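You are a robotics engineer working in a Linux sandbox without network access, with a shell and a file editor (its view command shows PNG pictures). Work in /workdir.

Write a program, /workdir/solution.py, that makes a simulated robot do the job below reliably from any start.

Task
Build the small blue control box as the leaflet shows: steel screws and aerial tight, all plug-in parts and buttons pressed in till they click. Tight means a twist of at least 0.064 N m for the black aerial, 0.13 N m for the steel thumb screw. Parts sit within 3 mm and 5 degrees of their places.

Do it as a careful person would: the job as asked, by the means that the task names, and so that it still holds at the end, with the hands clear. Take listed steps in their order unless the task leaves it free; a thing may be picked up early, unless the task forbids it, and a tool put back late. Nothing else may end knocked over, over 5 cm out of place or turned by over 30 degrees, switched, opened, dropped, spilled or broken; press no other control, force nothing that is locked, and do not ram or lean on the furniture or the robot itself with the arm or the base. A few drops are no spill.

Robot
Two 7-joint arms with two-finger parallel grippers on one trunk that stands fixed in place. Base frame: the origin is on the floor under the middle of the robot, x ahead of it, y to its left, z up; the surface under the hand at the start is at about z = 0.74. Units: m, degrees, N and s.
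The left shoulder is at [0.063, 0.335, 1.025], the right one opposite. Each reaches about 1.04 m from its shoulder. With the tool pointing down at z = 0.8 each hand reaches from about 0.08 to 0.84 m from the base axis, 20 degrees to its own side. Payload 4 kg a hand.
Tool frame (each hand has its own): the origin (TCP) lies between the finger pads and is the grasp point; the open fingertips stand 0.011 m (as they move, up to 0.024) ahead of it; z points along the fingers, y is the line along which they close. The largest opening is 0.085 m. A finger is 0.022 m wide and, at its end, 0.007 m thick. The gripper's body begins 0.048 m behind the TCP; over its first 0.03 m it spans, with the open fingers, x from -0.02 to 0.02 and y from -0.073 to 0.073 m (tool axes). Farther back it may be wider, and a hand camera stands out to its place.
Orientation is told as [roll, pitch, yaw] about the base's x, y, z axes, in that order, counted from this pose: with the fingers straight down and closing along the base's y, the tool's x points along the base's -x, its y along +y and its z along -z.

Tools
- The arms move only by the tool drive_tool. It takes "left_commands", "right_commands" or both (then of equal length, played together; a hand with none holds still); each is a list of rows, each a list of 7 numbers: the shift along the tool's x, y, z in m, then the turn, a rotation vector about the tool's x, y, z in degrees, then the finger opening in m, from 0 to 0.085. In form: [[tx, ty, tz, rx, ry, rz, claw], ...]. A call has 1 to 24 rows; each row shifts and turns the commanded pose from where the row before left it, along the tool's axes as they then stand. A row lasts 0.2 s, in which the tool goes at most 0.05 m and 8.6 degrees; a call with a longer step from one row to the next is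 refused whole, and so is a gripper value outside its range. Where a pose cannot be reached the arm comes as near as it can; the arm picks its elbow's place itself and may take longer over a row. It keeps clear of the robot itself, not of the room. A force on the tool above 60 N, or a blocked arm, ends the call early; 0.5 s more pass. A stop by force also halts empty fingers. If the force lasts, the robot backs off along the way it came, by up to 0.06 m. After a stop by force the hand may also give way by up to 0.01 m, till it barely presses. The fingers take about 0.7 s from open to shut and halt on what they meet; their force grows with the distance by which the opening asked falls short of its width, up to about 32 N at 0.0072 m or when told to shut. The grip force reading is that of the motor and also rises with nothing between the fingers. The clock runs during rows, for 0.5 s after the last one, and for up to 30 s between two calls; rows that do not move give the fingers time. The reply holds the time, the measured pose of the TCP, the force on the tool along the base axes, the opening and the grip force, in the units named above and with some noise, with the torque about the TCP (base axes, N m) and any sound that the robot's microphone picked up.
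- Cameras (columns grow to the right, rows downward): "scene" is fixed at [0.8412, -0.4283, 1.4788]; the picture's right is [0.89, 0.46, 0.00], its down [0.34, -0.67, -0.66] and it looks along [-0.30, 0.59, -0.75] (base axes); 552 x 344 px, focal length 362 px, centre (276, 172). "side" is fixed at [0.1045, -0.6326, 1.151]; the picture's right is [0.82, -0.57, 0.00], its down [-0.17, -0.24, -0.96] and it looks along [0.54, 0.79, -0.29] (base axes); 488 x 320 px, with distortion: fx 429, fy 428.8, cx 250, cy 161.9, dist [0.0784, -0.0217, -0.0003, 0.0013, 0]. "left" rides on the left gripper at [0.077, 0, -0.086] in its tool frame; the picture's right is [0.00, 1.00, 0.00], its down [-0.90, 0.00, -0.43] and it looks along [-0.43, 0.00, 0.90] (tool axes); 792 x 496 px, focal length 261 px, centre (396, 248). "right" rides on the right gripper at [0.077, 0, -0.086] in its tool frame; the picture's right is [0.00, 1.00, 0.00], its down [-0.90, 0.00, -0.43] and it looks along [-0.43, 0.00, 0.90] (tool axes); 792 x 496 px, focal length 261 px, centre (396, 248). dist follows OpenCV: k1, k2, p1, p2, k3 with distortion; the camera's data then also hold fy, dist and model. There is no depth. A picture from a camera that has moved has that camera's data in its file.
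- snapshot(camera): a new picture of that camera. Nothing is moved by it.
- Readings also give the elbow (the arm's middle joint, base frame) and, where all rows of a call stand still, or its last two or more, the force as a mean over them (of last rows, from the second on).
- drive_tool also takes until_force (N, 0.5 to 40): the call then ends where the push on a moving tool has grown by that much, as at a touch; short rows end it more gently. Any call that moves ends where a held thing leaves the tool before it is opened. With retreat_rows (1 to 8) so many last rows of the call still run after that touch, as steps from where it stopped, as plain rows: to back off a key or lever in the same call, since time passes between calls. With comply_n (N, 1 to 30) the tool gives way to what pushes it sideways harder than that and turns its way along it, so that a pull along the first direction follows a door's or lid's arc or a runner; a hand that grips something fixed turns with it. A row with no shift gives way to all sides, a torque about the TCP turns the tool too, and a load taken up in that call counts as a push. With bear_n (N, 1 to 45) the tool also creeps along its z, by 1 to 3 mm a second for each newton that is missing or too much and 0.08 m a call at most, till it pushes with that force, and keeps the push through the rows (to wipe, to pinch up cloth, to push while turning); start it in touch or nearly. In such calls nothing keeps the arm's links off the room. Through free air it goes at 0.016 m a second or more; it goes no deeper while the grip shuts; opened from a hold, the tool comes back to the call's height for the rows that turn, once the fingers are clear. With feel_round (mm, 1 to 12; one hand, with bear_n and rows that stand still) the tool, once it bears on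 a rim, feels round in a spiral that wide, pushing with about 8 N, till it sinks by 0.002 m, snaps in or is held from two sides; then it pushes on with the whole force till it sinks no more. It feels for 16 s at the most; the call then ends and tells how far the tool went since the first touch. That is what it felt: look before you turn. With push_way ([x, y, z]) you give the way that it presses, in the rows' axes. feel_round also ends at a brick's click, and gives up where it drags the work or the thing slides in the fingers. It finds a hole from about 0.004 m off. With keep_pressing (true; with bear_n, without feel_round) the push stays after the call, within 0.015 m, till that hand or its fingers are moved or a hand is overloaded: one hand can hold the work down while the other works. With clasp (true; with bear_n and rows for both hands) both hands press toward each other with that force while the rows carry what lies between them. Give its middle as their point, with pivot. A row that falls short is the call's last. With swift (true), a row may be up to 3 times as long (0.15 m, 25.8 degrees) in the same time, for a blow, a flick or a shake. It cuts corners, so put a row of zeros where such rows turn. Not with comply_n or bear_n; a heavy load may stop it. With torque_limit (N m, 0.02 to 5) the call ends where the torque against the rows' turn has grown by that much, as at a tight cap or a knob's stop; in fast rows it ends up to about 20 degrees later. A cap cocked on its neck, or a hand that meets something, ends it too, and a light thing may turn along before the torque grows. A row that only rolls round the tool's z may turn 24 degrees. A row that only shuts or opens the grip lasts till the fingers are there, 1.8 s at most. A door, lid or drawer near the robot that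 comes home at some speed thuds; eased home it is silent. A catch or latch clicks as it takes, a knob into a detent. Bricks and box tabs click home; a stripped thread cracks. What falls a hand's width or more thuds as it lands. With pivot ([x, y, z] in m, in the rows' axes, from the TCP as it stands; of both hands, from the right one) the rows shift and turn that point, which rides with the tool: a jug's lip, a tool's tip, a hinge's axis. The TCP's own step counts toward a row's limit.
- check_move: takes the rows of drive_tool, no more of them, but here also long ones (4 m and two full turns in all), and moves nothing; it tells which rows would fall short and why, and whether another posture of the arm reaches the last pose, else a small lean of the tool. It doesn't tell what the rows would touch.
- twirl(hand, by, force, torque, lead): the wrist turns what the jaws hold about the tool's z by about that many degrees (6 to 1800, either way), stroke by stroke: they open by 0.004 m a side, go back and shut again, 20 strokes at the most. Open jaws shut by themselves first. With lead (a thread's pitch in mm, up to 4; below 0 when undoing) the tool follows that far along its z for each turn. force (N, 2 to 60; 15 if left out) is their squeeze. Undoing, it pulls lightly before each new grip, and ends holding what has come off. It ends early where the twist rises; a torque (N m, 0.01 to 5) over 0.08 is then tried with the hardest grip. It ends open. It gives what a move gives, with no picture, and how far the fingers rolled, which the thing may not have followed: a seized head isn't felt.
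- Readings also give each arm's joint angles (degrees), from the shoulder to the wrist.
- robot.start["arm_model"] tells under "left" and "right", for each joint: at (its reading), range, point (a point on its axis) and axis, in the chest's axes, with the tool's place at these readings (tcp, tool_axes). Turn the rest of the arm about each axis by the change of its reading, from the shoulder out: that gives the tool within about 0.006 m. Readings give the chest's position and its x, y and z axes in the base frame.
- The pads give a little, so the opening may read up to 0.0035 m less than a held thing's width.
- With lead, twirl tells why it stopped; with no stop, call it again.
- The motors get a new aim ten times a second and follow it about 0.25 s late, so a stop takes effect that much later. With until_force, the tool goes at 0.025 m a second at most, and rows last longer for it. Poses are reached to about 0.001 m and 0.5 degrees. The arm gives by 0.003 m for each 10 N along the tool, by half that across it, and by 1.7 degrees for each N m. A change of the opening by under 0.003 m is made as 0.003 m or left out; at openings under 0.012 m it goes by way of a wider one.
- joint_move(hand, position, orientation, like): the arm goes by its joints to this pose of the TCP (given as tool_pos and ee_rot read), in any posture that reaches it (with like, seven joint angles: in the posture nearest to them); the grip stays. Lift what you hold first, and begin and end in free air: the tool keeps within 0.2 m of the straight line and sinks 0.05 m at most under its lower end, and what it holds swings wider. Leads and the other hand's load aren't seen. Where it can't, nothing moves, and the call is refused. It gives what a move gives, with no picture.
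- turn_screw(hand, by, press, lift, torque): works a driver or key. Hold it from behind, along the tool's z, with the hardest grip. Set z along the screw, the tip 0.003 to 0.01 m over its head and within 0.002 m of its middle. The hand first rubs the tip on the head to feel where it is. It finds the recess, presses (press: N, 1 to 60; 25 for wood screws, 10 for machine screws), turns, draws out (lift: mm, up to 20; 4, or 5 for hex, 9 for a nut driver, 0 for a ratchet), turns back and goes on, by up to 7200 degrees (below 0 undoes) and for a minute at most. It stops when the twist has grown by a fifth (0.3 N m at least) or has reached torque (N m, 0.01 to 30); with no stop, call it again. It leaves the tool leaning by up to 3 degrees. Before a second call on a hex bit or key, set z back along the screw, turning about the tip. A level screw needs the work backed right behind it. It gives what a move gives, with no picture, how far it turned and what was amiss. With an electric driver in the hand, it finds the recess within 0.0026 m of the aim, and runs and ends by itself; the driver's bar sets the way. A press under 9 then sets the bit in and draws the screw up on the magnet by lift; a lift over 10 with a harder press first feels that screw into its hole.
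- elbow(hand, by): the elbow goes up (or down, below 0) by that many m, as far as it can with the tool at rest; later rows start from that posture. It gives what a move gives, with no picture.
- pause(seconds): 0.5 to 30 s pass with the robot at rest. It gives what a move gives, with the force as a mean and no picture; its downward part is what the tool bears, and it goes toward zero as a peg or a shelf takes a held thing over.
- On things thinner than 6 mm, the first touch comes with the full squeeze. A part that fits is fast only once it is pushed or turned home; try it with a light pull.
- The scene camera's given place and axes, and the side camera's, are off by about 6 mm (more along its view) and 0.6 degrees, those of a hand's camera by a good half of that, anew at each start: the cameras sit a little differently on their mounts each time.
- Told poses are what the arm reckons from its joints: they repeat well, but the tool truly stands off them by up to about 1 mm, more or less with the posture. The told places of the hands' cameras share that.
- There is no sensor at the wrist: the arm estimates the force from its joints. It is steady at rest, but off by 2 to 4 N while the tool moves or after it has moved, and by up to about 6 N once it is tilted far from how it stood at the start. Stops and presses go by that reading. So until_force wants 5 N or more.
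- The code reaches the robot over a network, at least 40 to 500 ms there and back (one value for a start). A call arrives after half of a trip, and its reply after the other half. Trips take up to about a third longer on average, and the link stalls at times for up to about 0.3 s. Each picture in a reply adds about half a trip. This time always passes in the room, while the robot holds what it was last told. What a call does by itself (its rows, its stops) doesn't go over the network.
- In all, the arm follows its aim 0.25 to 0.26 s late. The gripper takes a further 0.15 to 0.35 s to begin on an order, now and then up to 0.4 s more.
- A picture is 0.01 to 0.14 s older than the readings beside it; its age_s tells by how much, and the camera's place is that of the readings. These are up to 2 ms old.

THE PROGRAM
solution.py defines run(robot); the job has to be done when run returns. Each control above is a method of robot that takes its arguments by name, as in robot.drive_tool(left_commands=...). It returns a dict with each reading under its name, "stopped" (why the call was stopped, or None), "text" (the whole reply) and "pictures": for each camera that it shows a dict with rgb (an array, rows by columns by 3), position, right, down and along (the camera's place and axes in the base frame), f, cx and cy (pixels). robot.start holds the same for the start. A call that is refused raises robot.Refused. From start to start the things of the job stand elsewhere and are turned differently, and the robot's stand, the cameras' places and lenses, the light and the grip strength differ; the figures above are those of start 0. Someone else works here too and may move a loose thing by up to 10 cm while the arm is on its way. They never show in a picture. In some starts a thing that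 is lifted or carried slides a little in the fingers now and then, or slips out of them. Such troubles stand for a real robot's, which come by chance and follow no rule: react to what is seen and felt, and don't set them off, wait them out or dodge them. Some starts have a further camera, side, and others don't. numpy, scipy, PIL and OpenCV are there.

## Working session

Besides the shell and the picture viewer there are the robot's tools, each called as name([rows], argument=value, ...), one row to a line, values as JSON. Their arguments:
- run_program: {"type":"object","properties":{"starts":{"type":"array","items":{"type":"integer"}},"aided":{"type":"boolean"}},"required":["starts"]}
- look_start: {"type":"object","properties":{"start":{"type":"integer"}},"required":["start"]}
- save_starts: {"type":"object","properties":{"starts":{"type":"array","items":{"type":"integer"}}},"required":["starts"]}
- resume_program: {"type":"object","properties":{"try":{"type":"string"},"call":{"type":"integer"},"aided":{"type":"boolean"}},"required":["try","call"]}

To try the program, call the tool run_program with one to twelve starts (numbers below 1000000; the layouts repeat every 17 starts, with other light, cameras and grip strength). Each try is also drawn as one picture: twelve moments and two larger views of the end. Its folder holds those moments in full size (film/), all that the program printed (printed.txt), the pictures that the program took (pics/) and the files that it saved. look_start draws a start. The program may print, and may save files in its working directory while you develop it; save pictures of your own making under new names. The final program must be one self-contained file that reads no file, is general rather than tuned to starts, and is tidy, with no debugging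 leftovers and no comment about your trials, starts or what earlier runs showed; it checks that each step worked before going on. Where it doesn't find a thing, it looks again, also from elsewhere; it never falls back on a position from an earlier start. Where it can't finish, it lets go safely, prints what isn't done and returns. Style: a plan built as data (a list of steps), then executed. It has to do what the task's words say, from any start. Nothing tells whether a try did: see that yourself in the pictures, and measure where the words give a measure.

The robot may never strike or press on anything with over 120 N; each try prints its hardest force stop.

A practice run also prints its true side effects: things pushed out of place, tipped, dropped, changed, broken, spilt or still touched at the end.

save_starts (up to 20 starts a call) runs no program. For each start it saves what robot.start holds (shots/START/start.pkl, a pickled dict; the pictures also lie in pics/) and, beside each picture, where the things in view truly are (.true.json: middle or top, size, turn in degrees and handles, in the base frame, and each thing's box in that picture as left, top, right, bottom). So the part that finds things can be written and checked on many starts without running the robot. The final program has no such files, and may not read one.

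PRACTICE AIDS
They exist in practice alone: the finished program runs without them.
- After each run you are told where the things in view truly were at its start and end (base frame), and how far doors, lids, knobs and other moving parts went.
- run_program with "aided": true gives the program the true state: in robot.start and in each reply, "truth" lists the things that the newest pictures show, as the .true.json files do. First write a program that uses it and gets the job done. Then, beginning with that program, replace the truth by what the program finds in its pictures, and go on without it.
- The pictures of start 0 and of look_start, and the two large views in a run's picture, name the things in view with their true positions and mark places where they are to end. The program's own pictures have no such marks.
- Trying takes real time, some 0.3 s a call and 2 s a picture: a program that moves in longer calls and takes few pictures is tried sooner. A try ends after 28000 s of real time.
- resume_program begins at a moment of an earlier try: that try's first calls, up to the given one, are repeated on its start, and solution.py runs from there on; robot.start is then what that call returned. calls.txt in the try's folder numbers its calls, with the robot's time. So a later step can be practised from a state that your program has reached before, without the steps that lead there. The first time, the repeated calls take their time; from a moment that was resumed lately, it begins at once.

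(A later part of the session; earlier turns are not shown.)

```bash
cd /workdir; cat src/e_fit.py src/e_tumble.py src/f_room.py src/g_parts.py
```

```text
# ---------------------------------------------------------------- finding things

LEVEL = np.array([10, 10, 0, 0, 0, 15.0])
LOOSE = np.array([10, 10, 6, 10, 10, 15.0])
first = itemgetter(0)


def in_the_way(body, views, others):
    """Those of the others that stand near the lines of sight to the body."""
    lines = np.vstack([np.linspace(body.middle, view.eye, 12) for view in views])
    return [other for other in others
            if np.linalg.norm(lines - other.middle, axis=1).min() < other.shape.size + body.shape.size]


def fit(body, views, others=(), slack=LEVEL, reaches=(6, 4, 2.5, 2, 1.5)):
    """The body moved so that its edges lie on those in the views."""
    others = in_the_way(body, views, others)
    moved = np.zeros(6)
    for reach in reaches:
        points, rates, offsets, weights = map(np.concatenate, zip(*[view.edges(body, others, reach) for view in views]))
        step = settle(levers(points - body.middle, rates), offsets, 2 * weights, reach, slack, moved)
        body = body.nudged(step)
        moved += step
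    return body


def compare(body, views, others):
    """How well each edge point is met, and each skin point's weight and match. A view may be off by a little."""
    others = in_the_way(body, views, others)
    edges, colours = [], []
    for view in views:
        own = fit(body, [view], others, np.array([0.4, 0.4, 0.4, 0, 0, 0]), (3,))
        _, _, offsets, weights = view.edges(own, others, 2)
        edges.append(weights * np.exp(-(offsets / 1.1) ** 2))
        colours.append(view.colours(own, others))
    return np.concatenate(edges), *np.hstack(colours)


def likeness(body, views, others=(), leniency=0.0):
    """From 0 to 1, how well the views show the body's edges and colours."""
    edges, facing, right = compare(body, views, others)
    return edges.sum() / (len(edges) + 3) * (leniency + (1 - leniency) * (facing @ right) / (facing.sum() + 1))


def evidence(body, views, others):
    """What speaks for the body less what speaks against it, so that a hidden body gains nothing."""
    edges, facing, right = compare(body, views, others)
    return (np.mean(edges - 0.25) * len(edges) / len(body.shape.edge_points)
            + 2 * facing @ (right - 0.7) / len(body.shape.skin)) / len(views) if len(edges) else 0.0


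CELL = 4
GRID = np.stack(np.meshgrid(np.arange(200, 1000, CELL), np.arange(-480, 640, CELL), [TABLE], indexing='ij'), -1)[:, :, 0]


def cells_of(points):
    cells = np.clip(np.round((points[..., :2] - GRID[0, 0, :2]) / CELL), 0, np.array(GRID.shape[:2]) - 1).astype(int)
    return cells[..., 0], cells[..., 1]


def on_grid(plane, points):
    return plane[cells_of(points)]


def footprint(bodies):
    """The cells of the grid that the bodies cover."""
    cells = np.zeros(GRID.shape[:2], np.uint8)
    for body in bodies:
        outline = np.round((body.points - GRID[0, 0]) / CELL)[:, 1::-1].astype(np.int32)
        cv2.fillConvexPoly(cells, cv2.convexHull(outline), 1)
    return cells > 0


def best_views(body, views, others):
    """The three nearest views that show most of the body."""
    points = body.points[::7]
    others = in_the_way(body, views, others)
    merits = [view.sees(points, others).mean() ** 3 / np.linalg.norm(view.eye - body.middle) for view in views]
    return [views[k] for k in np.argsort(merits)[::-1][:3] if merits[k] > 0.1 * max(merits)]


def say(view, points, table):
    """How much the view counts for each point: nothing if hidden, little if it is not seen against the table."""
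    return view.open_to(points) * np.where(on_grid(table, view.ground(points)), 1, 0.05)


def likely_spots(body, views, cells, table):
    """Where in these cells a patch of the body's colour and size stands out at the height of its top."""
    points = GRID + (body.points[:, 2].max() - TABLE) * Z
    hits, looks = np.zeros((2, *GRID.shape[:2]))
    for view in views:
        weights = say(view, points, table)
        hits += weights * view.shows(points, colour_flags(body.shape.tops).sum())
        looks += weights
    share = cells * (hits / (looks + 0.3)) ** 2
    width = np.sqrt(np.prod(np.ptp(body.points[:, :2], axis=0))) / CELL
    contrast = ndimage.gaussian_filter(share, width / 4) - ndimage.gaussian_filter(share, width)
    peaks = (contrast == ndimage.maximum_filter(contrast, int(width) + 2)) & (contrast > max(0.01, 0.1 * contrast.max()))
    return GRID[peaks][np.argsort(-contrast[peaks])[:10]]


def align(body, views):
    """The body shifted and turned on the table so that its colours fall best on those in the views."""
    shape = body.shape
    picks = np.flatnonzero(shape.colours != 'any')
    picks = picks[::1 + len(picks) // 250]
    upright = shape.round and body.pose[2, 2] > 0.99
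    for pitch, yaws in [(shape.size / 6, range(0, 360, 15)), (shape.size / 20, range(-12, 13, 4))]:
        offsets = pitch * np.array(list(product(range(-3, 4), range(-3, 4), [0])))
        poses = [body.nudged(np.r_[0, 0, 0, yaw * Z]).pose for yaw in ([0] if upright else yaws)]
        scores = np.zeros((len(poses), len(offsets)))
        for (index, pose), view in product(enumerate(poses), views):
            points, normals = place(pose, shape.skin[picks]), shape.normals[picks] @ pose[:3, :3].T
            facing = np.sum(normals * unit(view.eye - points), 1)
            front = facing > 0
            flags = colour_flags(shape.colours[picks[front]]) << (normals[front, 2] < 0.7)
            scores[index] += (view.shows(points[front] + offsets[:, None], flags) - 0.5) @ facing[front]
        index, offset = np.unravel_index(scores.argmax(), scores.shape)
        body = Body(shape, shift(offsets[offset]) @ poses[index])
    return body


def best_of(bodies, views, others, slack=LEVEL, reaches=(6, 4, 2.5, 2, 1.5), leniency=0.0):
    """The likeness and the fitted body of whichever first guess comes out best."""
    fits = [fit(body, views, others, slack, reaches) for body in bodies]
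    return max([(likeness(body, views, others, leniency), body) for body in fits], key=first)


def quarter_turns(body):
    spin = shift(body.shape.middle)
    return [Body(body.shape, body.pose @ spin @ turn(Z, yaw) @ inverse(spin))
            for yaw in ([0] if body.shape.round else range(0, 360, 90))]


def search(shape, stances, views, others, table):
    """The likeness and body of the best match; a stance is a pose, its slack and the cells where it may be."""
    best, chosen = (0.0, None), []
    for pose, slack, cells in stances:
        body = Body(shape, pose)
        for spot in likely_spots(body, views, cells, table):
            guess = Body(shape, shift(*(spot - body.middle)[:2], 0) @ body.pose)
            near = best_views(guess, views, others)
            if near:
                match = best_of([align(guess, near)] + [guess] * shape.round, near, others, slack, (9, 6, 4, 2.5, 2))
                if match[0] > best[0] and all(other.gap_to(match[1].middle[None]) > 0 for other in others):
                    best, chosen = match, [near, others, slack]
    return best_of(quarter_turns(best[1]), *chosen) if chosen else best


# ---------------------------------------------------------------- finding what has fallen

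CUBE_TURNS = Rotation.create_group('O')
HALF_TURNS = Rotation.from_rotvec(np.pi * np.array([0 * X, X, Y, Z]))


def sightings(shape, planes, cells, table):
    """Points over these cells where the views agree on the shape's colour, the strongest first."""
    voxels = GRID[cells] + np.arange(2, 76, CELL)[:, None, None] * Z
    hits, looks = np.zeros((2, *voxels.shape[:2]))
    for view, plane in planes.items():
        weights = say(view, voxels, table)
        hits += weights * (view.look_up(plane, voxels) & colour_flags(shape.tops).sum() > 0)
        looks += weights
    share = np.zeros((len(voxels), *cells.shape))
    share[:, cells] = (hits / (looks + 0.7)) ** 3
    density = ndimage.gaussian_filter(share, 1.2)
    peaks = (density == ndimage.maximum_filter(density, 9)) & (density > 0.03 * density.max())
    return voxels[peaks[:, cells]][np.argsort(-density[:, cells][peaks[:, cells]])]


def bodies_at(shape, middles, attitudes):
    poses = np.tile(np.eye(4), (len(attitudes), 1, 1))
    poses[:, :3, :3], poses[:, :3, 3] = attitudes.as_matrix(), middles - attitudes.apply(shape.middle)
    return [Body(shape, pose) for pose in poses]


def tumble(shape, spot, planes):
    """Bodies near the spot, flat on each face or askew, that have been shaken into the patches of their colours."""
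    chance = np.random.default_rng(0)
    picks = chance.permutation(np.flatnonzero(shape.colours != 'any'))[:90]
    flags = 3 * colour_flags(shape.colours[picks])

    def rate(middles, attitudes):
        matrices = attitudes.as_matrix().transpose(0, 2, 1)
        points, normals = middles[:, None] + (shape.skin[picks] - shape.middle) @ matrices, shape.normals[picks] @ matrices
        merits = -3 * (TABLE - 1 - points[..., 2]).clip(0).sum(1)
        for view, plane in planes.items():
            facing = np.einsum('nij,nj->ni', normals, unit(view.eye - middles)).clip(0)
            merits += np.sum(facing * (2 * view.shows(points, flags) - 2 + (view.look_up(plane, points) & flags > 0)), 1)
        return merits

    def shake(attitudes, axes, count):
        anchors = chance.choice(shape.skin[np.isin(shape.colours, shape.tops)], len(attitudes))
        middles = spot - attitudes.apply(anchors - shape.middle) * chance.random((len(attitudes), 1))
        merits = rate(middles, attitudes)
        for keep, step in zip(count * np.array([16, 12, 8, 6, 4, 2, 1]), [1, 0.7, 0.5, 0.35, 0.25, 0.15, 0.1]):
            parents = np.repeat(np.argsort(-merits)[:keep], 16)
            noise = step * chance.normal(size=(len(parents), 6)) * (np.arange(len(parents)) % 16 > 0)[:, None]
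            middles = middles[parents] + 0.2 * shape.size * noise[:, :3]
            attitudes = Rotation.from_rotvec(0.25 * noise[:, 3:] * axes) * attitudes[parents]
            merits = rate(middles, attitudes)
            best = merits.reshape(keep, 16).argmax(1) + 16 * np.arange(keep)
            middles, attitudes, merits = middles[best], attitudes[best], merits[best]
        return bodies_at(shape, middles, attitudes)

    yaws = Rotation.from_rotvec(chance.uniform(0, 2 * np.pi, (400, 1)) * Z)
    faces = Rotation.from_rotvec([0 * X, 180 * X, 90 * X, 90 * Y], degrees=True)
    return sum((shake(yaws * face, Z, 2) for face in faces), shake(Rotation.random(2000, chance), X + Y + Z, 7))


def levelled(body):
    """The body turned so that its axis that was nearest to vertical is so."""
    steepest = np.abs(body.pose[2, :3]).argmax()
    axis = body.pose[:3, steepest] * np.sign(body.pose[2, steepest])
    return body.nudged(np.r_[0, 0, 0, unit(np.cross(axis, Z)) * angle(axis, Z)])


def unrolled(body):
    """A round body turned about its axis so that its y axis is level."""
    roll = np.degrees(np.arctan2(body.pose[2, 1], body.pose[2, 0]))
    return Body(body.shape, body.pose @ turn(Z, roll * body.shape.round))


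def turned(body, turns):
    return bodies_at(body.shape, body.middle, Rotation.from_matrix(body.pose[:3, :3]) * turns)


def best_attitude(guesses, views, others, axis):
    """The evidence and the fitted body of the best guess, whichever way up; in doubt it keeps nearest to the axis."""
    def best(bodies, slack=LOOSE):
        fits = [unrolled(fit(body, views, others, slack, (6, 4, 3, 2.5, 2, 1.5))) for body in bodies]
        return max([(evidence(body, views, others) + 0.008 * body.pose[:3, 2] @ axis, body) for body in fits], key=first)

    _, body = best(guesses)
    _, body = best(turned(body, CUBE_TURNS))
    score, body = best(turned(body, HALF_TURNS))
    level_score, level = best([levelled(body)], LEVEL + np.r_[Z, 0, 0, 0])
    body = level if level_score > score - 0.04 and angle(level.pose[:3, 2], body.pose[:3, 2]) < 7 else body
    above = body.points[:, 2].min() - TABLE
    return score, Body(body.shape, raised(body.pose, -above if above < 2 else 0))


class Room:
    """What stays where it is: the wall on the left, the leaflets that lean back, other kit beyond the tape."""

    WALL_BEHIND_MAT = 45
    OVER_TAPE = 50
    LEAFLET_SLOPE = np.tan(np.radians(30))
    FLOOR = colour_flags(['mat', 'yellow']).sum()

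    def __init__(self, views, bodies):
        self.mat = np.any([view.open_to(GRID) & view.shows(GRID, self.FLOOR) for view in views], 0)
        patches, _ = ndimage.label(ndimage.grey_opening(self.mat, size=3))
        table = (patches == np.bincount(patches[patches > 0]).argmax()) | footprint(bodies)
        self.beyond = ndimage.grey_opening(~table, size=21)
        edge = np.median([row[inside, 1].max() for row, inside in zip(GRID, ~self.beyond) if inside.any()])
        self.wall = edge + self.WALL_BEHIND_MAT
        leaflets = self.beyond & (GRID[..., 0] > 700) & (GRID[..., 1] < edge - 10)
        self.to_leaflet = CELL * ndimage.distance_transform_edt(~leaflets)
        tape = np.any([view.open_to(GRID) & view.shows(GRID, colour_flags('yellow')) for view in views], 0).sum(0)
        border = GRID[0, tape.argmax(), 1] - self.OVER_TAPE if CELL * tape.max() > 120 else -np.inf
        self.ours = ~self.beyond & (GRID[..., 1] > border)
        self.clutter = np.zeros((0, 3))

    def note_clutter(self, views, bodies):
        """Keep the points over the table where every view shows something other than the mat or the bodies."""
        voxels = GRID + np.arange(0, 80, 6)[:, None, None, None] * Z
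        seen, empty = np.zeros((2, *voxels.shape[:3]), bool)
        for view in views:
            known = (view.classes & self.FLOOR > 0).astype(np.uint8)
            for body in bodies:
                cv2.fillConvexPoly(known, cv2.convexHull(view.project(body.points).astype(np.int32)), 1)
            known = cv2.dilate(known, np.ones((5, 5), np.uint8))
            in_sight = view.open_to(voxels)
            seen |= in_sight
            empty |= in_sight & ((view.look_up(known, voxels) > 0) | on_grid(self.beyond, view.ground(voxels)))
        self.clutter = voxels[ndimage.binary_opening(seen & ~empty, np.ones((1, 2, 2)))]

    def doubt(self, body):
        """What speaks against a match that lies beyond the tape, or in a leaflet, where it would be a drawing."""
        return 0.5 if self.gap_to(body.middle[None]) < -2 else 0.1 * ~on_grid(self.ours, body.middle)

    def gap_to(self, points):
        feet = points - (points[:, 2:] - TABLE) * self.LEAFLET_SLOPE * X
        return np.minimum(self.wall - points[:, 1], 0.85 * on_grid(self.to_leaflet, feet) - 6)


# ---------------------------------------------------------------- the kit

def turns(axis, *angles):
    return tuple(turn(axis, degrees) for degrees in angles)


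ANY_YAW = turns(Z, *range(0, 360, 15))
UPRIGHT = np.eye(4)
AS_DRAWN, ALONG, ACROSS, ENDWISE = turns(Z, 0), turns(Z, 0, 180), turns(Z, 90, 270), turns(X, 90, 270)
TOPPLED = turns(X, 90, 270) + turns(Y, 90, 270)


@dataclass(eq=False)
class Grip:
    """The fingers close over the width, turned one of these ways, on faces that extend so far from the centre.

    When they come straight down, their tips go past the centre by the depth.
    """
    centre: tuple
    extent: tuple
    depth: float
    width: float
    ways: tuple = ANY_YAW


@dataclass
class Seat:
    """A part's place on its host. Above it, the part stops at `rim` if it misses and at `meets` if it enters."""
    host: str
    at: tuple
    rim: float
    meets: float = 0.0
    ways: tuple = ANY_YAW


@dataclass(eq=False)
class Thing(Body):
    """A perch is another thing that it may stand on, and the height there. `last` is where it was known to be."""
    name: str = ''
    grips: list = ()
    seat: Seat = None
    perch: tuple = ()
    last: np.ndarray = None
    fallen: bool = False
    clicked: bool = False
    fitted: bool = False


def block_grips(shape):
    return [Grip(shape.middle, shape.high - shape.middle, 0.5, (shape.high - shape.low)[axis], ways)
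            for axis, ways in [(1, ALONG), (0, ACROSS), (2, ENDWISE)]]


def end_to_end(shape):
    return Grip(shape.middle, (1, 1, 0), 5, shape.high[2], ENDWISE)


def new_kit():
    """All things by name, the large ones first."""
    walls = [Grip((0, y, 35), 9 * Z, 9, 3, ALONG) for y in (-53.5, 53.5)]
    walls += [Grip((x, 0, 35), 9 * Z, 9, 3, ACROSS) for x in (-78.5, 78.5)]
    heat_sink = [Grip((-3, -2, 14), (4, 4, 5.6), 1.5, width, ways) for width, ways in [(20, ALONG), (16, ACROSS)]]
    battery_ends = [Grip((0, y, 14), (11, 5, 14), 0.5, 22, ACROSS) for y in (-18, 18)]
    card_sides = [Grip(CARD.middle, (16, 3, 13.5), -0.5, width, ways) for width, ways in [(32, ACROSS), (6, ALONG)]]
    kit = {
        'box': Thing(BOX, grips=walls),
        'lid': Thing(LID, grips=[Grip((-4, 18, 17), 7 * Z, 5, 38)], seat=Seat('box', (0, 0, 38), 6, ways=AS_DRAWN)),
        'holder': Thing(HOLDER),
        'board': Thing(BOARD, grips=heat_sink, seat=Seat('box', (16, -4, 12), 7, ways=AS_DRAWN), perch=('rest', 12)),
        'rest': Thing(REST),
        'battery': Thing(BATTERY, grips=block_grips(BATTERY) + battery_ends, seat=Seat('box', (-52, 6, 6), 7, 5.5, ALONG)),
        'relay': Thing(RELAY, grips=block_grips(RELAY), seat=Seat('board', (25, -8, 5), 6, 2, ALONG)),
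        'mushroom': Thing(MUSHROOM, grips=[Grip((0, 0, 19.7), 4 * Z, 5.7, 38), Grip((0, 0, 7), 7 * Z, 3, 21)],
                          seat=Seat('lid', (-4, 18, 24), 7, 1)),
        'card': Thing(CARD, grips=card_sides + block_grips(CARD)[2:], seat=Seat('board', (-3, 25, 4), 7, 5, ALONG),
                      perch=('holder', 6)),
        'aerial': Thing(AERIAL, grips=[Grip((0, 0, 10), 8 * Z, 2, 15), end_to_end(AERIAL)],
                        seat=Seat('lid', (-60, 36, 13), 7, 3), perch=('holder', 14)),
        'tile': Thing(TILE, grips=block_grips(TILE), seat=Seat('lid', (37, 16, 10), 5, 2, AS_DRAWN)),
    }
    for colour, (x, y) in STEMS.items():
        grips = [Grip((0, 0, 7.5), 7.5 * Z, 3.5, 22), Grip((0, 0, 7.5), (7, 7, 0), 5, 15, ENDWISE)]
        kit[colour + ' button'] = Thing(button(colour), grips=grips, seat=Seat('lid', (x, y, 14), 7, 1))
    # The screws look alike. The second is sought first, so that a first one in its hole is not taken for its twin.
    for name, (x, y) in zip(('second screw', 'first screw'), CORNERS[::-1]):
        grips = [Grip((0, 0, 19.5), 5.5 * Z, 2.5, 18), end_to_end(SCREW)]
        kit[name] = Thing(SCREW, grips=grips, seat=Seat('lid', (x, y, 0), 10, 4.5))
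    return {name: replace(thing, name=name) for name, thing in kit.items()}
```

```bash
cd /workdir; cat src/l_arm.py; cat tools/tail_log.py; cat tools/kv.py; cat tools/lg.sh tools/sum.sh
```

```text
class Arm:
    """One arm with its hand and camera. It keeps track of the pose it was sent to and of what it holds."""

    def __init__(self, robot, side):
        self.robot, self.side, self.reply = robot, side, robot.start
        self.chain = Chain(robot.start, side)
        self.mount = calibrate(robot.start['pictures'][side])
        self.goal, self.opening = self.pose, OPEN
        self.held, self.load, self.width, self.clicked = None, None, 0.0, False

    def reading(self, name):
        return np.array(self.reply[f'{self.side}_{name}'])

    @property
    def pose(self):
        pose = shift(1000 * self.reading('tool_pos'))
        pose[:3, :3] = Rotation.from_euler('xyz', self.reading('ee_rot'), degrees=True).as_matrix()
        return pose @ DOWN

    @property
    def gap(self):
        return 1000 * self.reading('finger_gap')

    def call(self, control, **arguments):
        try:
            self.reply = getattr(self.robot, control)(**arguments)
        except self.robot.Refused as refusal:
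            raise NoWay(f'the {self.side} arm refused a move: {refusal}') from None
        if self.reply['stopped'] or 'out of reach' in self.reply['text']:
            self.goal = self.pose
        text = self.reply['text']
        self.clicked |= any(line.startswith('heard') and ('snap' in line or 'click' in line) for line in text.splitlines())
        if self.held and (not self.grips(self.width) or 'left the tool' in text):
            self.take_loss()
        return text

    def grips(self, width):
        return width - min(4, width / 2) < self.gap < width + 2.5

    def take_loss(self):
        """The load has slid. It is gone, unless the fingers have caught it by a thinner part."""
        thing, self.held = self.held, None
        self.call('pause', seconds=1.5)
        if self.gap > 1.5:
            self.held, self.width = thing, float(self.gap)
            raise Trouble(f'the {thing.name} slid far in the fingers')
        body = Body(thing.shape, self.pose @ self.load)
        thing.pose, thing.last, thing.fallen = None, raised(body.pose, TABLE - body.points[:, 2].min()), True
        raise Lost(f'the {thing.name} slipped out of the fingers')

    def rows(self, rows, **options):
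        commands = [[*map(float, row), self.opening / 1000] for row in rows]
        return self.call('drive_tool', **{self.side + '_commands': commands}, **options)

    def drive(self, goal, pace=30.0, rest=0, **options):
        """Go straight to the goal, so many millimetres a row, and stand for some rows. Tells whether it got there."""
        change = inverse(self.goal) @ goal
        spin = rotation(change)
        count = int(np.clip(np.ceil(max(distance(self.goal, goal) / pace, np.linalg.norm(spin) / 6)), 1, 24 - rest))
        rows = [np.r_[change[:3, 3] @ turn(spin, k / count)[:3, :3] / 1000, spin] / count for k in range(count)]
        self.goal = goal
        self.rows(rows + [np.zeros(6)] * rest, **options)
        return self.goal is goal

    def rise(self, height):
        self.drive(raised(self.goal, height), pace=15)

    def lower(self, goal, pace, force):
        """Go down to the goal or to a touch that is felt twice. Tells the height that is left."""
        left = np.inf
        while not self.drive(goal, pace, until_force=force):
            before, left = left, self.pose[2, 3] - goal[2, 3]
            if before - left < 1.5:
                return left
        return 0.0

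    def swing(self, goal, posture):
        """Go to the goal by the joints."""
        orientation = Rotation.from_matrix((goal @ DOWN)[:3, :3]).as_euler('xyz', degrees=True)
        self.goal = goal
        try:
            self.call('joint_move', hand=self.side, position=(goal[:3, 3] / 1000).tolist(),
                      orientation=orientation.tolist(), like=posture.tolist())
        finally:
            if distance(self.pose, goal) > 10:
                self.goal = self.pose
        if self.goal is not goal:
            raise Trouble(f'the {self.side} arm was stopped on its way')

    def set_opening(self, opening):
        self.opening = min(opening, OPEN)
        self.rows([np.zeros(6)])

    def press(self, force, **options):
        """Bear down with this force."""
        self.rows([np.zeros(6)] * 5, bear_n=force, push_way=(-Z @ self.goal[:3, :3]).tolist(), **options)
        self.goal = self.pose

    def twirl(self, degrees, torque):
        """Turn what is between the fingers clockwise. Tells whether the twist rose to the torque."""
        text = self.call('twirl', hand=self.side, by=degrees, force=15, torque=torque, lead=0.3)
        self.goal, self.opening = self.pose, float(self.gap)
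        if self.gap < 5:
            raise Lost('there is nothing between the fingers to turn')
        return 'rose to the torque' in text

    def look(self):
        self.call('pause', seconds=0.5)
        picture = self.robot.snapshot(camera=self.side)['pictures'][self.side]
        tool = shift(self.pose[:3, 3])
        axes = Rotation.from_matrix(np.transpose([picture['right'], picture['down'], picture['along']]))
        tool[:3, :3] = axes.as_matrix() @ MOUNT[:3, :3].T
        gap = self.width if self.held else self.gap
        return View(picture, tool @ self.mount, Body(fingers(round(float(gap))), tool))
import pickle,time,traceback,re
_N={'blue control box':'box','circuit board':'board','blue box lid':'lid','orange relay':'relay','radio card':'card','battery pack':'battery','steel thumb screw':'screw','marker tile':'tile','green run button':'green button','white home button':'white button','black grip button':'black button','red stop mushroom':'mushroom','black aerial':'aerial','board rest':'rest','small parts holder':'holder'}
_L=open('log.txt','w');_G=dict(truth=[],n=0,t=0,views=0,best=None)
_pr=print
def _log(*a): _pr(f"[{_G['n']} {_G['t']:.0f}]",*a,file=_L,flush=True)
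def _r(v,k=1): return '('+' '.join(f'{x:.{k}f}' for x in np.ravel(v))+')'
def _true(name,body):
    k='screw' if 'screw' in name else name
    c=[x for x in _G['truth'] if _N.get(x['name'])==k]
    if not c: return 'no truth'
    x=min(c,key=lambda x:np.linalg.norm(np.array(x['centre'])*1e3-body.middle))
    per={'box':360,'lid':360,'board':360,'tile':360,'holder':180,'rest':180,'battery':180,'relay':180,'card':180}.get(k)
    dy=0 if not per else (heading(body.pose)-x['yaw']+per/2)%per-per/2
    return f"err{_r([*(body.middle[:2]-np.array(x['centre'][:2])*1e3),body.points[:,2].min()-x['foot_top_z'][0]*1e3,dy])} tilt {x.get('tilt')}"
class _R:
    def __init__(s,r): s.r=r;s.start=r.start;s.Refused=r.Refused
    def __getattr__(s,k):
        f=getattr(s.r,k)
        def g(**kw):
            try: o=f(**kw)
            except s.r.Refused as e: _log('REFUSED',k,e);raise
            _G['n']+=1;_G['t']=o.get('t',_G['t'])
            t=o.get('truth');t=t['things'] if isinstance(t,dict) else t
            if t and k=='snapshot': _G['truth']=t
            if k=='snapshot': _G['pic']=dict(o['pictures'][kw['camera']])
            side='left' if 'left_commands' in kw or kw.get('hand')=='left' else 'right'
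            extra=[l for l in o['text'].splitlines() if not re.match(r'(t|left_\w+|right_\w+|left_joint angles|right_joint angles|chest \w+):',l) and l.strip() and 'picture' not in l.lower() and 'mean force' not in l and 'joints allow' not in l]
            extra=[re.sub(r'; the commanded pose.*| \((left|right) hand\)|the force on the tool changed by as much as was asked','',l) for l in extra]
            if k=='twirl': extra=[l for l in extra if l not in('fingers rolled: 120.0','strokes: 1')];_G['el']=o[side+'_elbow'][1]
            if k=='twirl' and extra: extra.append('elbow %.0f'%(1e3*_G['el']))
            if k=='twirl' and extra or 'bear_n' in kw or o['stopped'] or any('heard' in l for l in extra):
                _log('   ',k,{a:b for a,b in kw.items() if 'commands' not in a and a not in('push_way','hand','like','position','orientation','lead','force')},'z %.1f gap %.1f'%(o[side+'_tool_pos'][2]*1e3,o[side+'_finger_gap']*1e3),'F',_r(o[side+'_force']),'|',' / '.join(extra)[:260])
            return o
        return g
_best=best_of
def best_of(*a,**k):
    o=_best(*a,**k);_G['best']=o;return o
_look=Arm.look
def _lk(s):
    v=_look(s);v.pic=_G['pic'];v.n=_G['n'];v.truth=_G['truth'];v.gap=round(float(s.width if s.held else s.gap));_G['view']=v;return v
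Arm.look=_lk
def _keep(v,b,tag):
    pickle.dump(dict(pic={k:(cv2.imencode('.png',x)[1] if k=='rgb' else x) for k,x in v.pic.items()},pose=v.pose,tool=v.hand.pose,gap=v.gap,truth=v.truth,kit={n:(t.pose,t.fitted) for n,t in b.kit.items()},held=[(a.held.name,a.load) for a in b.arms.values() if a.held]),open(f'v{v.n:03d}_{tag}.pkl','wb'))
def _wrap(name,before=None,after=None):
    f=getattr(Builder,name)
    def g(s,*a,**k):
        if before: before(s,*a,**k)
        try: o=f(s,*a,**k)
        except Trouble as e:
            if name!='carry_out' and not hasattr(e,'told'): e.told=1;_log('TROUBLE in',name,e,'score %.2f'%(_G['best'][0] if _G['best'] else 0))
            raise
        if after: after(s,o,*a,**k)
        return o
    setattr(Builder,name,g)
_wrap('measure',lambda s,t,v,*a,**k:_keep(v,s,t.name.split()[0]),lambda s,o,t,v,*a,**k:_log('  measure',t.name,'%.2f'%_G['best'][0],_true(t.name,t)))
_wrap('carry_out',lambda s,a,n,*e:_log('STEP',n))
_wrap('take',lambda s,m:_log(' take',m.thing.name,m.arm.side,'w',m.grip.width,'lean %.0f'%angle(m.grasp[:3,2],-Z),'at',_r(m.thing.middle,0),'cost %.1f'%m.cost),lambda s,o,m:_log('  gap %.1f force %.0f'%(m.arm.gap,m.arm.reading('finger_force'))))
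def _lu(s,o,*a,**k):
    a=s.move.arm;b=Body(a.held.shape,_G['view'].hand.pose@a.load);d=s.move.grasp@a.load
    _log('  load',_r(d[:3,3]),_r(rotation(d)),'gap %.1f'%a.gap,'%.2f'%likeness(b,[_G['view']],[],.5),_true(a.held.name,b))
_wrap('regard_load',None,_lu)
def _ho(s,p): return (s.move.arm.pose@s.move.arm.load)[2,3]-p[2,3]
_wrap('insert');_wrap('try_seat',None,lambda s,o,p,w,n,f:_log('  tried',_r(n[:2]),'height %.1f'%o,'clicked',p.clicked))
_wrap('let_go',lambda s,p:_log('  let go, height %.1f'%_ho(s,p)))
_wrap('put',lambda s,p:_log('  put at',_r(p[:3,3],0),'tilt %.0f'%angle(p[:3,2],Z)))
_wrap('push_home',lambda s,p:_log('  push home'))
_wrap('set_aside',lambda s:_log('  set aside'))
_wrap('views_round',None,lambda s,o,*a:[_keep(v,s,'ring') for v in o])
_wrap('find_near',None,lambda s,o,t,l:_log('  near',_r(l,0),'%.2f'%o[0],o[1] and (_r(o[1].middle,0),'tilt %.0f'%angle(o[1].pose[:3,2],Z),_true(t.name,o[1]))))
_wrap('hunt',lambda s,t:_log(' hunt',t.name))
_wrap('confirm',None,lambda s,o,p,*a:_log('  confirm %.2f'%_G['best'][0],_r(_G['best'][1].middle-p.middle),_true(p.name,p)))
_wrap('travel')
def _ts(s,o):
    _log('stock: missing',[n for n,t in s.kit.items() if t.pose is None])
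    pickle.dump((s.room.__dict__,{n:t.pose for n,t in s.kit.items()}),open(f'bench{s.surveys}.pkl','wb'))
_wrap('take_stock',lambda s:[_keep(v,s,f'survey{s.surveys}') for v in s.views],_ts)
def print(*a): _pr(*a);_log('PRINT',*a)
_run=run
def run(robot):
    t=time.time()
    try: _run(_R(robot))
    except Exception: _log(traceback.format_exc());raise
    finally: _log('END real %.0f cpu %.0f'%(time.time()-t,time.process_time()))
_wd=Builder.withdraw
def _final(s):
    try:
        s.back_off();box=s.kit['box'];arm=s.arms['left' if box.middle[1]>-50 else 'right']
        if s.arms['left'].robot.start.get('truth'):
            s.look_from(arm,hand_pose(min(box.middle[0],660),box.middle[1],930,180));T={}
            for x in _G['truth']: T.setdefault(_N.get(x['name']),[]).append(x)
            B=T['box'][0];P=shift(*np.array(B['centre'][:2])*1e3,B['foot_top_z'][0]*1e3)@turn(Z,B['yaw']);keep=box.pose;out=[]
            def seat(p): return P if p.name=='box' else seat(s.kit[p.seat.host])@shift(p.seat.at)
            for n,p in s.kit.items():
                if p.seat:
                    m=Body(p.shape,seat(p));c=T.get('screw' if 'screw' in n else n)
                    if not c: out.append(n+' ?');continue
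                    x=min(c,key=lambda x:np.linalg.norm(np.array(x['centre'])*1e3-m.middle));per={'lid':360,'board':360,'tile':360,'battery':180,'relay':180,'card':180}.get(n)
                    e=[np.linalg.norm(np.array(x['centre'][:2])*1e3-m.middle[:2]),x['foot_top_z'][0]*1e3-m.points[:,2].min(),0 if not per else (x['yaw']-B['yaw']+per/2)%per-per/2,x.get('tilt') or 0]
                    if e[0]>1.9 or abs(e[1])>1.1 or abs(e[2])>2 or e[3]>1: out.append(n+_r(e))
            _log('FINAL off:',out)
    except Exception as e: _log('FINAL failed',repr(e))
    _wd(s)
Builder.withdraw=_final
_wrap('follow',None,lambda s,o,p,v,z:_log('  load follow %.2f'%_G['best'][0],_r(p.pose[:2,3]),_r(place(inverse(v.hand.pose),p.pose[:3,3])[:2]),_true(p.name,p)))
"""kept views: python3 tools/kv.py out zoom size file:thing ..."""
import sys; sys.path.insert(0,'/workdir/tools')
from dv import *
def kept(S,f):
    d=pickle.load(open(f,'rb'));p=dict(d['pic']);p['rgb']=cv2.imdecode(p['rgb'],1)
    v=S.View(p,d['pose'],S.Body(S.fingers(d['gap']),d['tool']));v.rgb=p['rgb'];kit=S.new_kit()
    for n,(T,ft) in d['kit'].items(): kit[n].pose=T;kit[n].fitted=ft
    for n,l in d['held']: kit[n].pose=d['tool']@l
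    return d,v,kit
if __name__=='__main__':
    S=load();ims=[]
    for a in sys.argv[4:]:
        f,n=a.split(':');d,v,kit=kept(S,glob.glob(f'/workdir/runs/{f}*.pkl')[0]);t=[x for k,x in kit.items() if k.startswith(n)][0]
        oth=[x for x in kit.values() if x is not t and x.pose is not None];b=S.fit(t,[v],oth,S.LEVEL,(9,6,4,2.5,2,1.5))
        e=v.edges(b,oth,2);c=v.colours(b,oth)
        print(a,'%.2f edges %.2f colours %.2f'%(S.likeness(b,[v],oth),(e[3]*np.exp(-(e[2]/1.1)**2)).mean(),c[0]@c[1]/c[0].sum()),b.middle-t.middle)
        ims.append(draw(S,v,b,oth,zoom=float(sys.argv[2]),size=int(sys.argv[3])))
    k=max(1,1500//int(sys.argv[3]));ims+=[ims[0]*0]*(-len(ims)%k if len(ims)>k else 0)
    cv2.imwrite(f'/workdir/view/{sys.argv[1]}.png',np.vstack([np.hstack(ims[i:i+k]) for i in range(0,len(ims),k)]))
#!/bin/bash
# lg.sh run from to
sed -n "/STEP $2/,/STEP $3/p" /workdir/runs/$1/log.txt | grep -v -e '  measure .* err' -e '  load' -e until_force -e PRINT -e ' hunt ' -e '  gap ' -e 'let go' -e 'stock: missing \[\]' -e "stock: missing \['rest'\]" | sed -e "s/'//g" -e 's/TROUBLE in /!/' -e 's/^\[\([0-9]*\) [0-9]*\] */\1 /' | uniq -f1 | cut -c1-${4:-130}
#!/bin/bash
for d in /workdir/runs/$1_start*; do echo "== ${d##*start} snaps $(grep -c 'heard.*\(snap\|click\)' $d/log.txt) $(grep -o 'FINAL.*' $d/log.txt) $(grep -o 'END.*' $d/log.txt) pushes $(grep -c 'push home' $d/log.txt) tries $(grep -c ' tried ' $d/log.txt) refused $(grep -c REFUSED $d/log.txt) grip $(grep -o 'force [0-9]*' $d/log.txt | sed -n 2p)"
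awk '/STEP/{if(s)print s; s=""; n=0; name=$4$5} /twirl .*120/{n++} /twirl/ && !/ 120,/{match($0,/torque.: [0-9.]*/);t=substr($0,RSTART+9,RLENGTH-9);match($0,/rolled: [0-9]*/);r=substr($0,RSTART+8,RLENGTH-8); s=(s?s:"   "name) " " (n?n"x ":"") t"/"r (/rose/?"!":(/stopped/?"?":"")); n=0} /TROUBLE/&&s{s=s" [T]"} END{if(s)print s}' $d/log.txt | tr '\n' ';'; echo; done
```

```bash
cd /workdir; sed -n '/STEP lid/,/STEP first/p' runs/038_start59/log.txt | grep -v until_force | cut -c1-170 | head -70
```

```text
[157 270] STEP lid
[157 270]  take lid right w 38 lean 0 at (692 -140 756) cost 7.1
[161 283]   measure lid 0.70 err(0.0 0.3 0.0 0.4) tilt 0
[168 294]   gap 37.5 force 28
[171 304]   load (-0.2 -0.1 0.0) (-0.0 -0.0 -0.3) gap 37.5 0.58 err(-0.2 0.4 -0.1 -0.2) tilt 0
[171 304]   measure box 0.60 err(0.5 -0.1 0.0 -0.3) tilt 0
[175 309]   load (-0.2 -0.1 0.0) (-0.0 -0.0 -0.3) gap 37.5 0.54 err(0.3 -0.2 0.7 -0.2) tilt 0
[177 313]   tried (0.0 0.0) height 0.1 clicked False
[177 313]   let go, height 0.1
[182 319]  hunt lid
[196 361]   near (656 59 794) 0.44 ('(657 59 794)', 'tilt 0', 'err(0.6 -0.4 0.8 -0.1) tilt 0')
[196 361] TROUBLE in confirm the lid does not sit in its place score 0.64
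[196 361] PRINT lid: the lid does not sit in its place
[236 443] stock: missing ['lid', 'black button']
[236 443]  hunt lid
[249 496]   near (657 59 794) 0.43 ('(657 59 794)', 'tilt 0', 'err(0.7 -0.4 0.8 -0.1) tilt 0')
[249 496]  take lid right w 38 lean 0 at (657 59 794) cost 4.8
[253 542]   measure lid 0.67 err(0.5 0.2 0.8 0.3) tilt 0
[260 553]   gap 37.5 force 29
[263 556]   load (-0.0 -0.0 -0.0) (-0.0 -0.0 0.3) gap 37.5 0.53 err(-0.5 0.1 1.0 0.1) tilt 0
[266 560]   load (-0.0 -0.0 -0.0) (-0.0 -0.0 0.3) gap 37.5 0.53 err(0.3 0.3 1.1 0.1) tilt 0
[269 563]   load (-0.0 -0.0 -0.0) (-0.0 -0.0 0.3) gap 37.5 0.51 err(-0.2 0.4 1.2 0.1) tilt 0
[273 567]   load (-0.0 -0.0 -0.0) (-0.0 -0.0 0.3) gap 37.5 0.51 err(0.2 0.4 1.0 0.6) tilt 0
[276 573]   tried (0.0 0.0) height 5.6 clicked False
[279 576]   load (-0.0 -0.0 -0.0) (-0.0 -0.0 0.3) gap 37.5 0.49 err(-0.3 0.3 0.9 0.3) tilt 1
[282 581]   tried (0.0 0.0) height 6.7 clicked False
[285 583]   load (-0.0 -0.0 -0.0) (-0.0 -0.0 0.3) gap 37.5 0.48 err(0.3 -0.1 1.3 0.8) tilt 0
[288 589]   tried (1.3 0.0) height 6.8 clicked False
[291 591]   load (-0.0 -0.0 -0.0) (-0.0 -0.0 0.3) gap 37.5 0.49 err(-0.1 0.0 1.2 0.4) tilt 1
[294 597]   tried (-1.3 0.0) height 6.4 clicked False
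[297 599]   load (-0.0 -0.0 -0.0) (-0.0 -0.0 0.3) gap 37.5 0.46 err(0.3 -0.4 1.5 0.4) tilt 0
[300 605]   tried (0.7 1.1) height 5.6 clicked False
[303 607]   load (-0.0 -0.0 -0.0) (-0.0 -0.0 0.3) gap 37.5 0.38 err(-0.0 0.3 5.4 0.5) tilt 2
[306 613]   tried (-0.7 -1.1) height 4.5 clicked False
[309 616]   load (-0.0 -0.0 -0.0) (-0.0 -0.0 0.3) gap 37.5 0.43 err(0.2 0.6 4.6 0.2) tilt 2
[312 622]   tried (-0.6 1.1) height 5.1 clicked False
[315 624]   load (-0.0 -0.0 -0.0) (-0.0 -0.0 0.3) gap 37.5 0.41 err(0.4 0.3 4.0 0.4) tilt 2
[318 630]   tried (0.6 -1.1) height 6.7 clicked False
[321 632]   load (0.0 -0.2 1.2) (0.0 -0.0 -0.4) gap 37.5 0.55 err(-0.1 0.8 2.7 -0.3) tilt 1
[324 639]   tried (-0.7 -1.1) height 1.9 clicked False
[324 639]   let go, height 1.8
[329 644]  hunt lid
[342 684]   near (655 56 794) 0.44 ('(654 53 794)', 'tilt 0', 'err(-0.1 0.0 0.8 0.2) tilt 0')
[342 684] TROUBLE in confirm the lid does not sit in its place score 0.68
[342 684] PRINT lid: the lid does not sit in its place
[382 766] stock: missing ['lid']
[382 766]  hunt lid
[395 820]   near (654 53 794) 0.44 ('(654 53 794)', 'tilt 0', 'err(-0.2 0.1 0.8 0.2) tilt 0')
[395 820]  take lid right w 38 lean 0 at (654 53 794) cost 5.7
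[399 865]   measure lid 0.67 err(-0.3 0.8 0.8 0.6) tilt 0
[406 876]   gap 37.5 force 29
[409 880]   load (-0.0 0.1 0.0) (0.0 -0.0 0.5) gap 37.5 0.57 err(0.4 0.5 0.8 0.0) tilt 0
[412 883]   load (-0.0 0.1 0.0) (0.0 -0.0 0.5) gap 37.5 0.56 err(0.3 0.1 0.8 -0.0) tilt 0
[415 886]   load (-0.0 0.1 0.0) (0.0 -0.0 0.5) gap 37.5 0.53 err(0.6 -0.2 1.2 -0.0) tilt 0
[419 890]   load (-0.0 0.1 0.0) (0.0 -0.0 0.5) gap 37.5 0.54 err(0.7 -0.0 1.3 0.0) tilt 0
[422 896]   tried (0.0 0.0) height 1.2 clicked False
[422 896]   let go, height 1.2
[427 902]  hunt lid
[440 943]   near (656 60 794) 0.44 ('(656 59 794)', 'tilt 0', 'err(0.7 -0.5 0.9 0.1) tilt 0')
[440 943] TROUBLE in confirm the lid does not sit in its place score 0.67
[440 943] PRINT lid: the lid does not sit in its place
[480 1025] stock: missing ['lid']
[480 1025]  hunt lid
[493 1079]   near (656 59 794) 0.44 ('(656 59 794)', 'tilt 0', 'err(0.7 -0.8 0.8 0.1) tilt 0')
[493 1079]  take lid right w 38 lean 0 at (656 59 794) cost 6.2
[497 1124]   measure lid 0.67 err(0.8 -0.6 0.8 0.4) tilt 0
[504 1134]   gap 38.0 force 29
[507 1138]   load (0.6 -0.3 -0.0) (0.0 -0.0 0.4) gap 38.0 0.56 err(0.0 0.0 0.7 0.8) tilt 0
[510 1141]   load (0.6 -0.3 -0.0) (0.0 -0.0 0.4) gap 38.0 0.55 err(-0.2 -0.2 1.0 0.9) tilt 0
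[513 1144]   load (0.6 -0.3 -0.0) (0.0 -0.0 0.4) gap 38.0 0.53 err(0.0 0.5 1.0 0.8) tilt 0
```

```bash
cd /workdir; sed -n '/STEP first/,/STEP tile/p' runs/038_start50/log.txt | grep -v -e until_force | cut -c1-150 | awk '/load follow/{f++; if(f%4) next} {print}' | head -90
```

```text
[265 500] STEP first screw
[265 500]  take first screw left w 18 lean 10 at (788 308 752) cost 4.6
[270 521]   measure first screw 0.54 err(-0.1 0.1 0.0 0.0) tilt 0
[277 531]   gap 17.6 force 37
[281 536]   load (0.2 -0.2 -0.0) (-0.0 -0.0 0.0) gap 17.6 0.49 err(-0.7 0.1 -0.1 0.0) tilt 0
[281 536]   measure lid 0.85 err(0.3 0.2 0.0 -0.2) tilt 0
[285 540]   load (0.2 -0.2 -0.0) (-0.0 -0.0 0.0) gap 17.6 0.45 err(-1.1 0.4 0.1 0.0) tilt 0
[288 547]   tried (0.0 0.0) height 4.9 clicked False
[288 547]   let go, height 0.4
[294 560]   measure first screw 0.57 err(0.8 -1.6 -0.5 0.0) tilt 0
[299 575]     twirl {'by': 120, 'torque': 0.045} z 820.9 gap 27.7 F (0.6 0.3 0.2) | strokes: 2 / elbow -125
[303 591]     twirl {'by': 120, 'torque': 0.045} z 821.8 gap 26.3 F (1.3 0.7 -0.2) | strokes: 2 / elbow -127
[307 606]     twirl {'by': 120, 'torque': 0.045} z 819.4 gap 26.3 F (1.5 1.7 0.9) | strokes: 2 / elbow -126
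[311 621]     twirl {'by': 120, 'torque': 0.045} z 821.7 gap 27.7 F (1.7 1.5 0.3) | strokes: 2 / elbow -128
[313 622]   load follow 0.70 (645.9 -0.2) (-3.8 0.1) err(-1.1 1.8 -4.0 0.0) tilt 0
[315 636]     twirl {'by': 120, 'torque': 0.045} z 820.6 gap 26.3 F (1.1 0.9 1.4) | strokes: 2 / elbow -128
[319 651]     twirl {'by': 120, 'torque': 0.045} z 821.1 gap 27.7 F (1.1 1.8 0.1) | strokes: 2 / elbow -129
[323 665]     twirl {'by': 120, 'torque': 0.045} z 821.5 gap 27.7 F (0.3 1.7 -0.3) | strokes: 2 / elbow -130
[327 679]     twirl {'by': 120, 'torque': 0.045} z 820.2 gap 26.3 F (0.4 0.7 0.6) | strokes: 2 / elbow -129
[329 680]   load follow 0.66 (639.7 -4.3) (-1.4 -0.1) err(-0.3 0.7 -3.0 0.0) tilt 0
[331 695]     twirl {'by': 120, 'torque': 0.045} z 820.2 gap 26.3 F (0.4 1.7 0.7) | strokes: 2 / elbow -130
[335 709]     twirl {'by': 120, 'torque': 0.045} z 820.9 gap 27.7 F (0.0 1.6 0.0) | strokes: 2 / elbow -132
[339 732]     twirl {'by': 120, 'torque': 0.045} z 821.1 gap 26.3 F (0.0 0.2 -0.3) | strokes: 3 / elbow -130
[343 746]     twirl {'by': 120, 'torque': 0.045} z 820.8 gap 26.3 F (1.1 0.5 0.2) | strokes: 2 / elbow -131
[345 747]   load follow 0.67 (634.8 -7.7) (-1.1 0.2) err(-0.2 0.3 -2.0 0.0) tilt 0
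[347 768]     twirl {'by': 120, 'torque': 0.045} z 820.2 gap 26.3 F (-0.1 0.6 0.1) | strokes: 3 / elbow -132
[351 782]     twirl {'by': 120, 'torque': 0.045} z 819.8 gap 26.3 F (0.7 0.9 0.3) | strokes: 2 / elbow -130
[355 796]     twirl {'by': 120, 'torque': 0.045} z 819.7 gap 26.3 F (0.1 0.6 1.1) | strokes: 2 / elbow -130
[359 811]     twirl {'by': 120, 'torque': 0.045} z 820.6 gap 27.7 F (1.1 1.9 -0.4) | strokes: 2 / elbow -130
[361 812]   load follow 0.69 (633.1 -9.6) (-1.1 -0.5) err(0.1 -0.6 -1.0 0.0) tilt 0
[363 826]     twirl {'by': 120, 'torque': 0.045} z 820.2 gap 26.3 F (0.3 -0.2 0.2) | strokes: 2 / elbow -131
[367 840]     twirl {'by': 120, 'torque': 0.045} z 820.3 gap 27.7 F (-0.6 1.2 0.3) | strokes: 2 / elbow -129
[371 858]     twirl {'by': 120, 'torque': 0.045} z 820.8 gap 27.7 F (0.1 0.4 0.5) | fingers rolled: 2.0 / strokes: 2 / stopped: the twist at the wrist
[375 873]     twirl {'by': 50, 'torque': 0.145} z 820.7 gap 26.3 F (0.4 0.5 -1.4) | fingers rolled: 11.0 / strokes: 2 / stopped: the twist at the wris
[377 874]   load follow 0.43 (634.0 -11.0) (2.1 0.1) err(0.0 -2.0 0.0 0.0) tilt 0
[379 887]     twirl {'by': 30, 'torque': 0.19} z 821.1 gap 27.7 F (0.4 1.7 -0.5) | fingers rolled: 1.0 / strokes: 2 / stopped: the twist at the wrist 
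[381 888]   let go, height 2.1
[386 894] TROUBLE in measure the lid is not where it was score 0.12
[386 894] PRINT first screw: the lid is not where it was
[427 944] stock: missing []
[427 944]  take first screw left w 18 lean 50 at (784 128 752) cost 35.8
[433 988]   measure first screw 0.44 err(150.8 136.6 -38.0 0.0) tilt 0
[438 996] TROUBLE in take the fingers did not close on the first screw score 0.44
[438 996] PRINT first screw: the fingers did not close on the first screw
[479 1049] stock: missing ['first screw']
[479 1049]  hunt first screw
[492 1101]   near (784 128 752) -0.32 ('(783 128 753)', 'tilt 0', 'err(149.8 136.7 -38.0 0.0) tilt 0')
[504 1168]   near (561 7 791) 0.21 ('(562 11 801)', 'tilt 141', 'err(-70.7 20.2 7.8 0.0) tilt 0')
[516 1221]   near (561 9 800) 0.29 ('(634 -10 791)', 'tilt 0', 'err(0.7 -0.6 0.1 0.0) tilt 0')
[520 1258]   measure first screw 0.66 err(2.2 -1.4 0.1 0.0) tilt 0
[525 1276]     twirl {'by': 120, 'torque': 0.045} z 820.7 gap 27.7 F (0.4 1.8 1.1) | fingers rolled: 0.0 / strokes: 2 / stopped: the twist at the wris
[529 1290]     twirl {'by': 50, 'torque': 0.145} z 820.8 gap 27.7 F (-0.2 1.4 -0.2) | fingers rolled: 1.0 / strokes: 2 / stopped: the twist at the wri
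[533 1303]     twirl {'by': 30, 'torque': 0.19} z 820.8 gap 27.7 F (0.6 1.5 1.1) | fingers rolled: 2.0 / strokes: 2 / stopped: the twist at the wrist 
[535 1304]   load follow 0.54 (635.5 -10.5) (0.6 0.2) err(1.5 -1.5 0.0 0.0) tilt 0
[535 1304]   let go, height 1.8
[540 1310]   measure lid 0.74 err(1.1 -1.0 0.0 -0.2) tilt 0
[540 1310]   confirm 0.65 (-0.0 -0.0 0.0) err(1.4 -1.4 0.0 0.0) tilt 0
[540 1310] STEP second screw
[540 1310]  take second screw right w 18 lean 0 at (669 -55 752) cost 4.8
[543 1320]   measure second screw 0.51 err(-0.5 -1.8 0.0 0.0) tilt 0
[550 1331]   gap 17.9 force 37
[554 1334]   load (-0.0 0.4 -0.0) (-0.0 0.0 0.0) gap 17.9 0.49 err(-0.0 -0.4 0.5 0.0) tilt 1
[554 1334]   measure lid 0.74 err(0.3 -2.0 0.0 -0.4) tilt 0
[558 1339]   load (-0.0 0.4 -0.0) (-0.0 0.0 0.0) gap 17.9 0.53 err(-0.2 -1.1 1.1 0.0) tilt 1
[558 1339]   measure lid 0.70 err(0.7 -2.1 0.0 -0.5) tilt 0
[561 1346]   tried (0.0 0.0) height 5.5 clicked False
[561 1346]   let go, height 1.0
[567 1358]   measure second screw 0.71 err(-1.0 -0.3 -0.5 0.0) tilt 0
[572 1374]     twirl {'by': 120, 'torque': 0.045} z 820.4 gap 27.7 F (0.7 -1.3 1.7) | strokes: 2 / elbow 305
[576 1389]     twirl {'by': 120, 'torque': 0.045} z 820.9 gap 26.3 F (0.9 -1.2 1.4) | strokes: 2 / elbow 300
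[580 1410]     twirl {'by': 120, 'torque': 0.045} z 821.1 gap 27.2 F (-1.2 0.4 -0.7) | strokes: 3 / elbow 298
[584 1425]     twirl {'by': 120, 'torque': 0.045} z 821.2 gap 27.7 F (-0.1 -3.4 -0.3) | strokes: 2 / elbow 298
[586 1426]   load follow 0.62 (561.8 139.3) (-2.3 0.1) err(0.8 1.3 -4.0 0.0) tilt 0
[588 1440]     twirl {'by': 120, 'torque': 0.045} z 821.0 gap 26.3 F (0.2 -0.1 0.2) | strokes: 2 / elbow 299
[592 1454]     twirl {'by': 120, 'torque': 0.045} z 821.3 gap 27.7 F (-1.3 -3.0 -0.1) | strokes: 2 / elbow 301
[596 1468]     twirl {'by': 120, 'torque': 0.045} z 821.2 gap 27.7 F (0.4 -1.6 0.0) | strokes: 2 / elbow 298
[600 1483]     twirl {'by': 120, 'torque': 0.045} z 821.2 gap 26.3 F (-0.3 -2.2 -0.4) | strokes: 2 / elbow 300
[602 1484]   load follow 0.59 (559.9 142.9) (-1.8 0.0) err(-0.1 0.9 -3.0 0.0) tilt 0
[604 1497]     twirl {'by': 120, 'torque': 0.045} z 821.3 gap 27.7 F (0.2 -2.1 -1.3) | strokes: 2 / elbow 302
[608 1511]     twirl {'by': 120, 'torque': 0.045} z 820.8 gap 27.7 F (1.2 -2.1 0.2) | strokes: 2 / elbow 302
[612 1526]     twirl {'by': 120, 'torque': 0.045} z 821.1 gap 26.3 F (-0.5 -1.7 -0.4) | strokes: 2 / elbow 301
[616 1541]     twirl {'by': 120, 'torque': 0.045} z 820.7 gap 27.7 F (0.5 -1.3 -0.5) | strokes: 2 / elbow 302
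[618 1542]   load follow 0.47 (558.6 144.0) (0.1 0.5) err(-0.4 0.0 -2.0 0.0) tilt 0
[620 1555]     twirl {'by': 120, 'torque': 0.045} z 821.0 gap 27.7 F (-0.5 -1.4 -0.2) | strokes: 2 / elbow 302
[624 1570]     twirl {'by': 120, 'torque': 0.045} z 820.9 gap 26.3 F (-0.1 -0.8 -0.4) | strokes: 2 / elbow 301
[628 1584]     twirl {'by': 120, 'torque': 0.045} z 821.4 gap 27.7 F (-1.6 -1.7 -0.3) | strokes: 2 / elbow 301
[632 1599]     twirl {'by': 120, 'torque': 0.045} z 821.2 gap 27.7 F (1.0 -1.8 -0.6) | strokes: 2 / elbow 302
[634 1600]   load follow 0.46 (557.6 144.9) (-0.7 0.1) err(-0.4 -0.1 0.0 0.0) tilt 0
[636 1613]     twirl {'by': 120, 'torque': 0.045} z 821.0 gap 26.3 F (0.5 -1.3 -0.9) | strokes: 2 / elbow 303
[640 1635]     twirl {'by': 120, 'torque': 0.045} z 821.1 gap 27.2 F (0.4 -0.6 -0.4) | fingers rolled: 87.0 / strokes: 3 / stopped: the twist at the w
```

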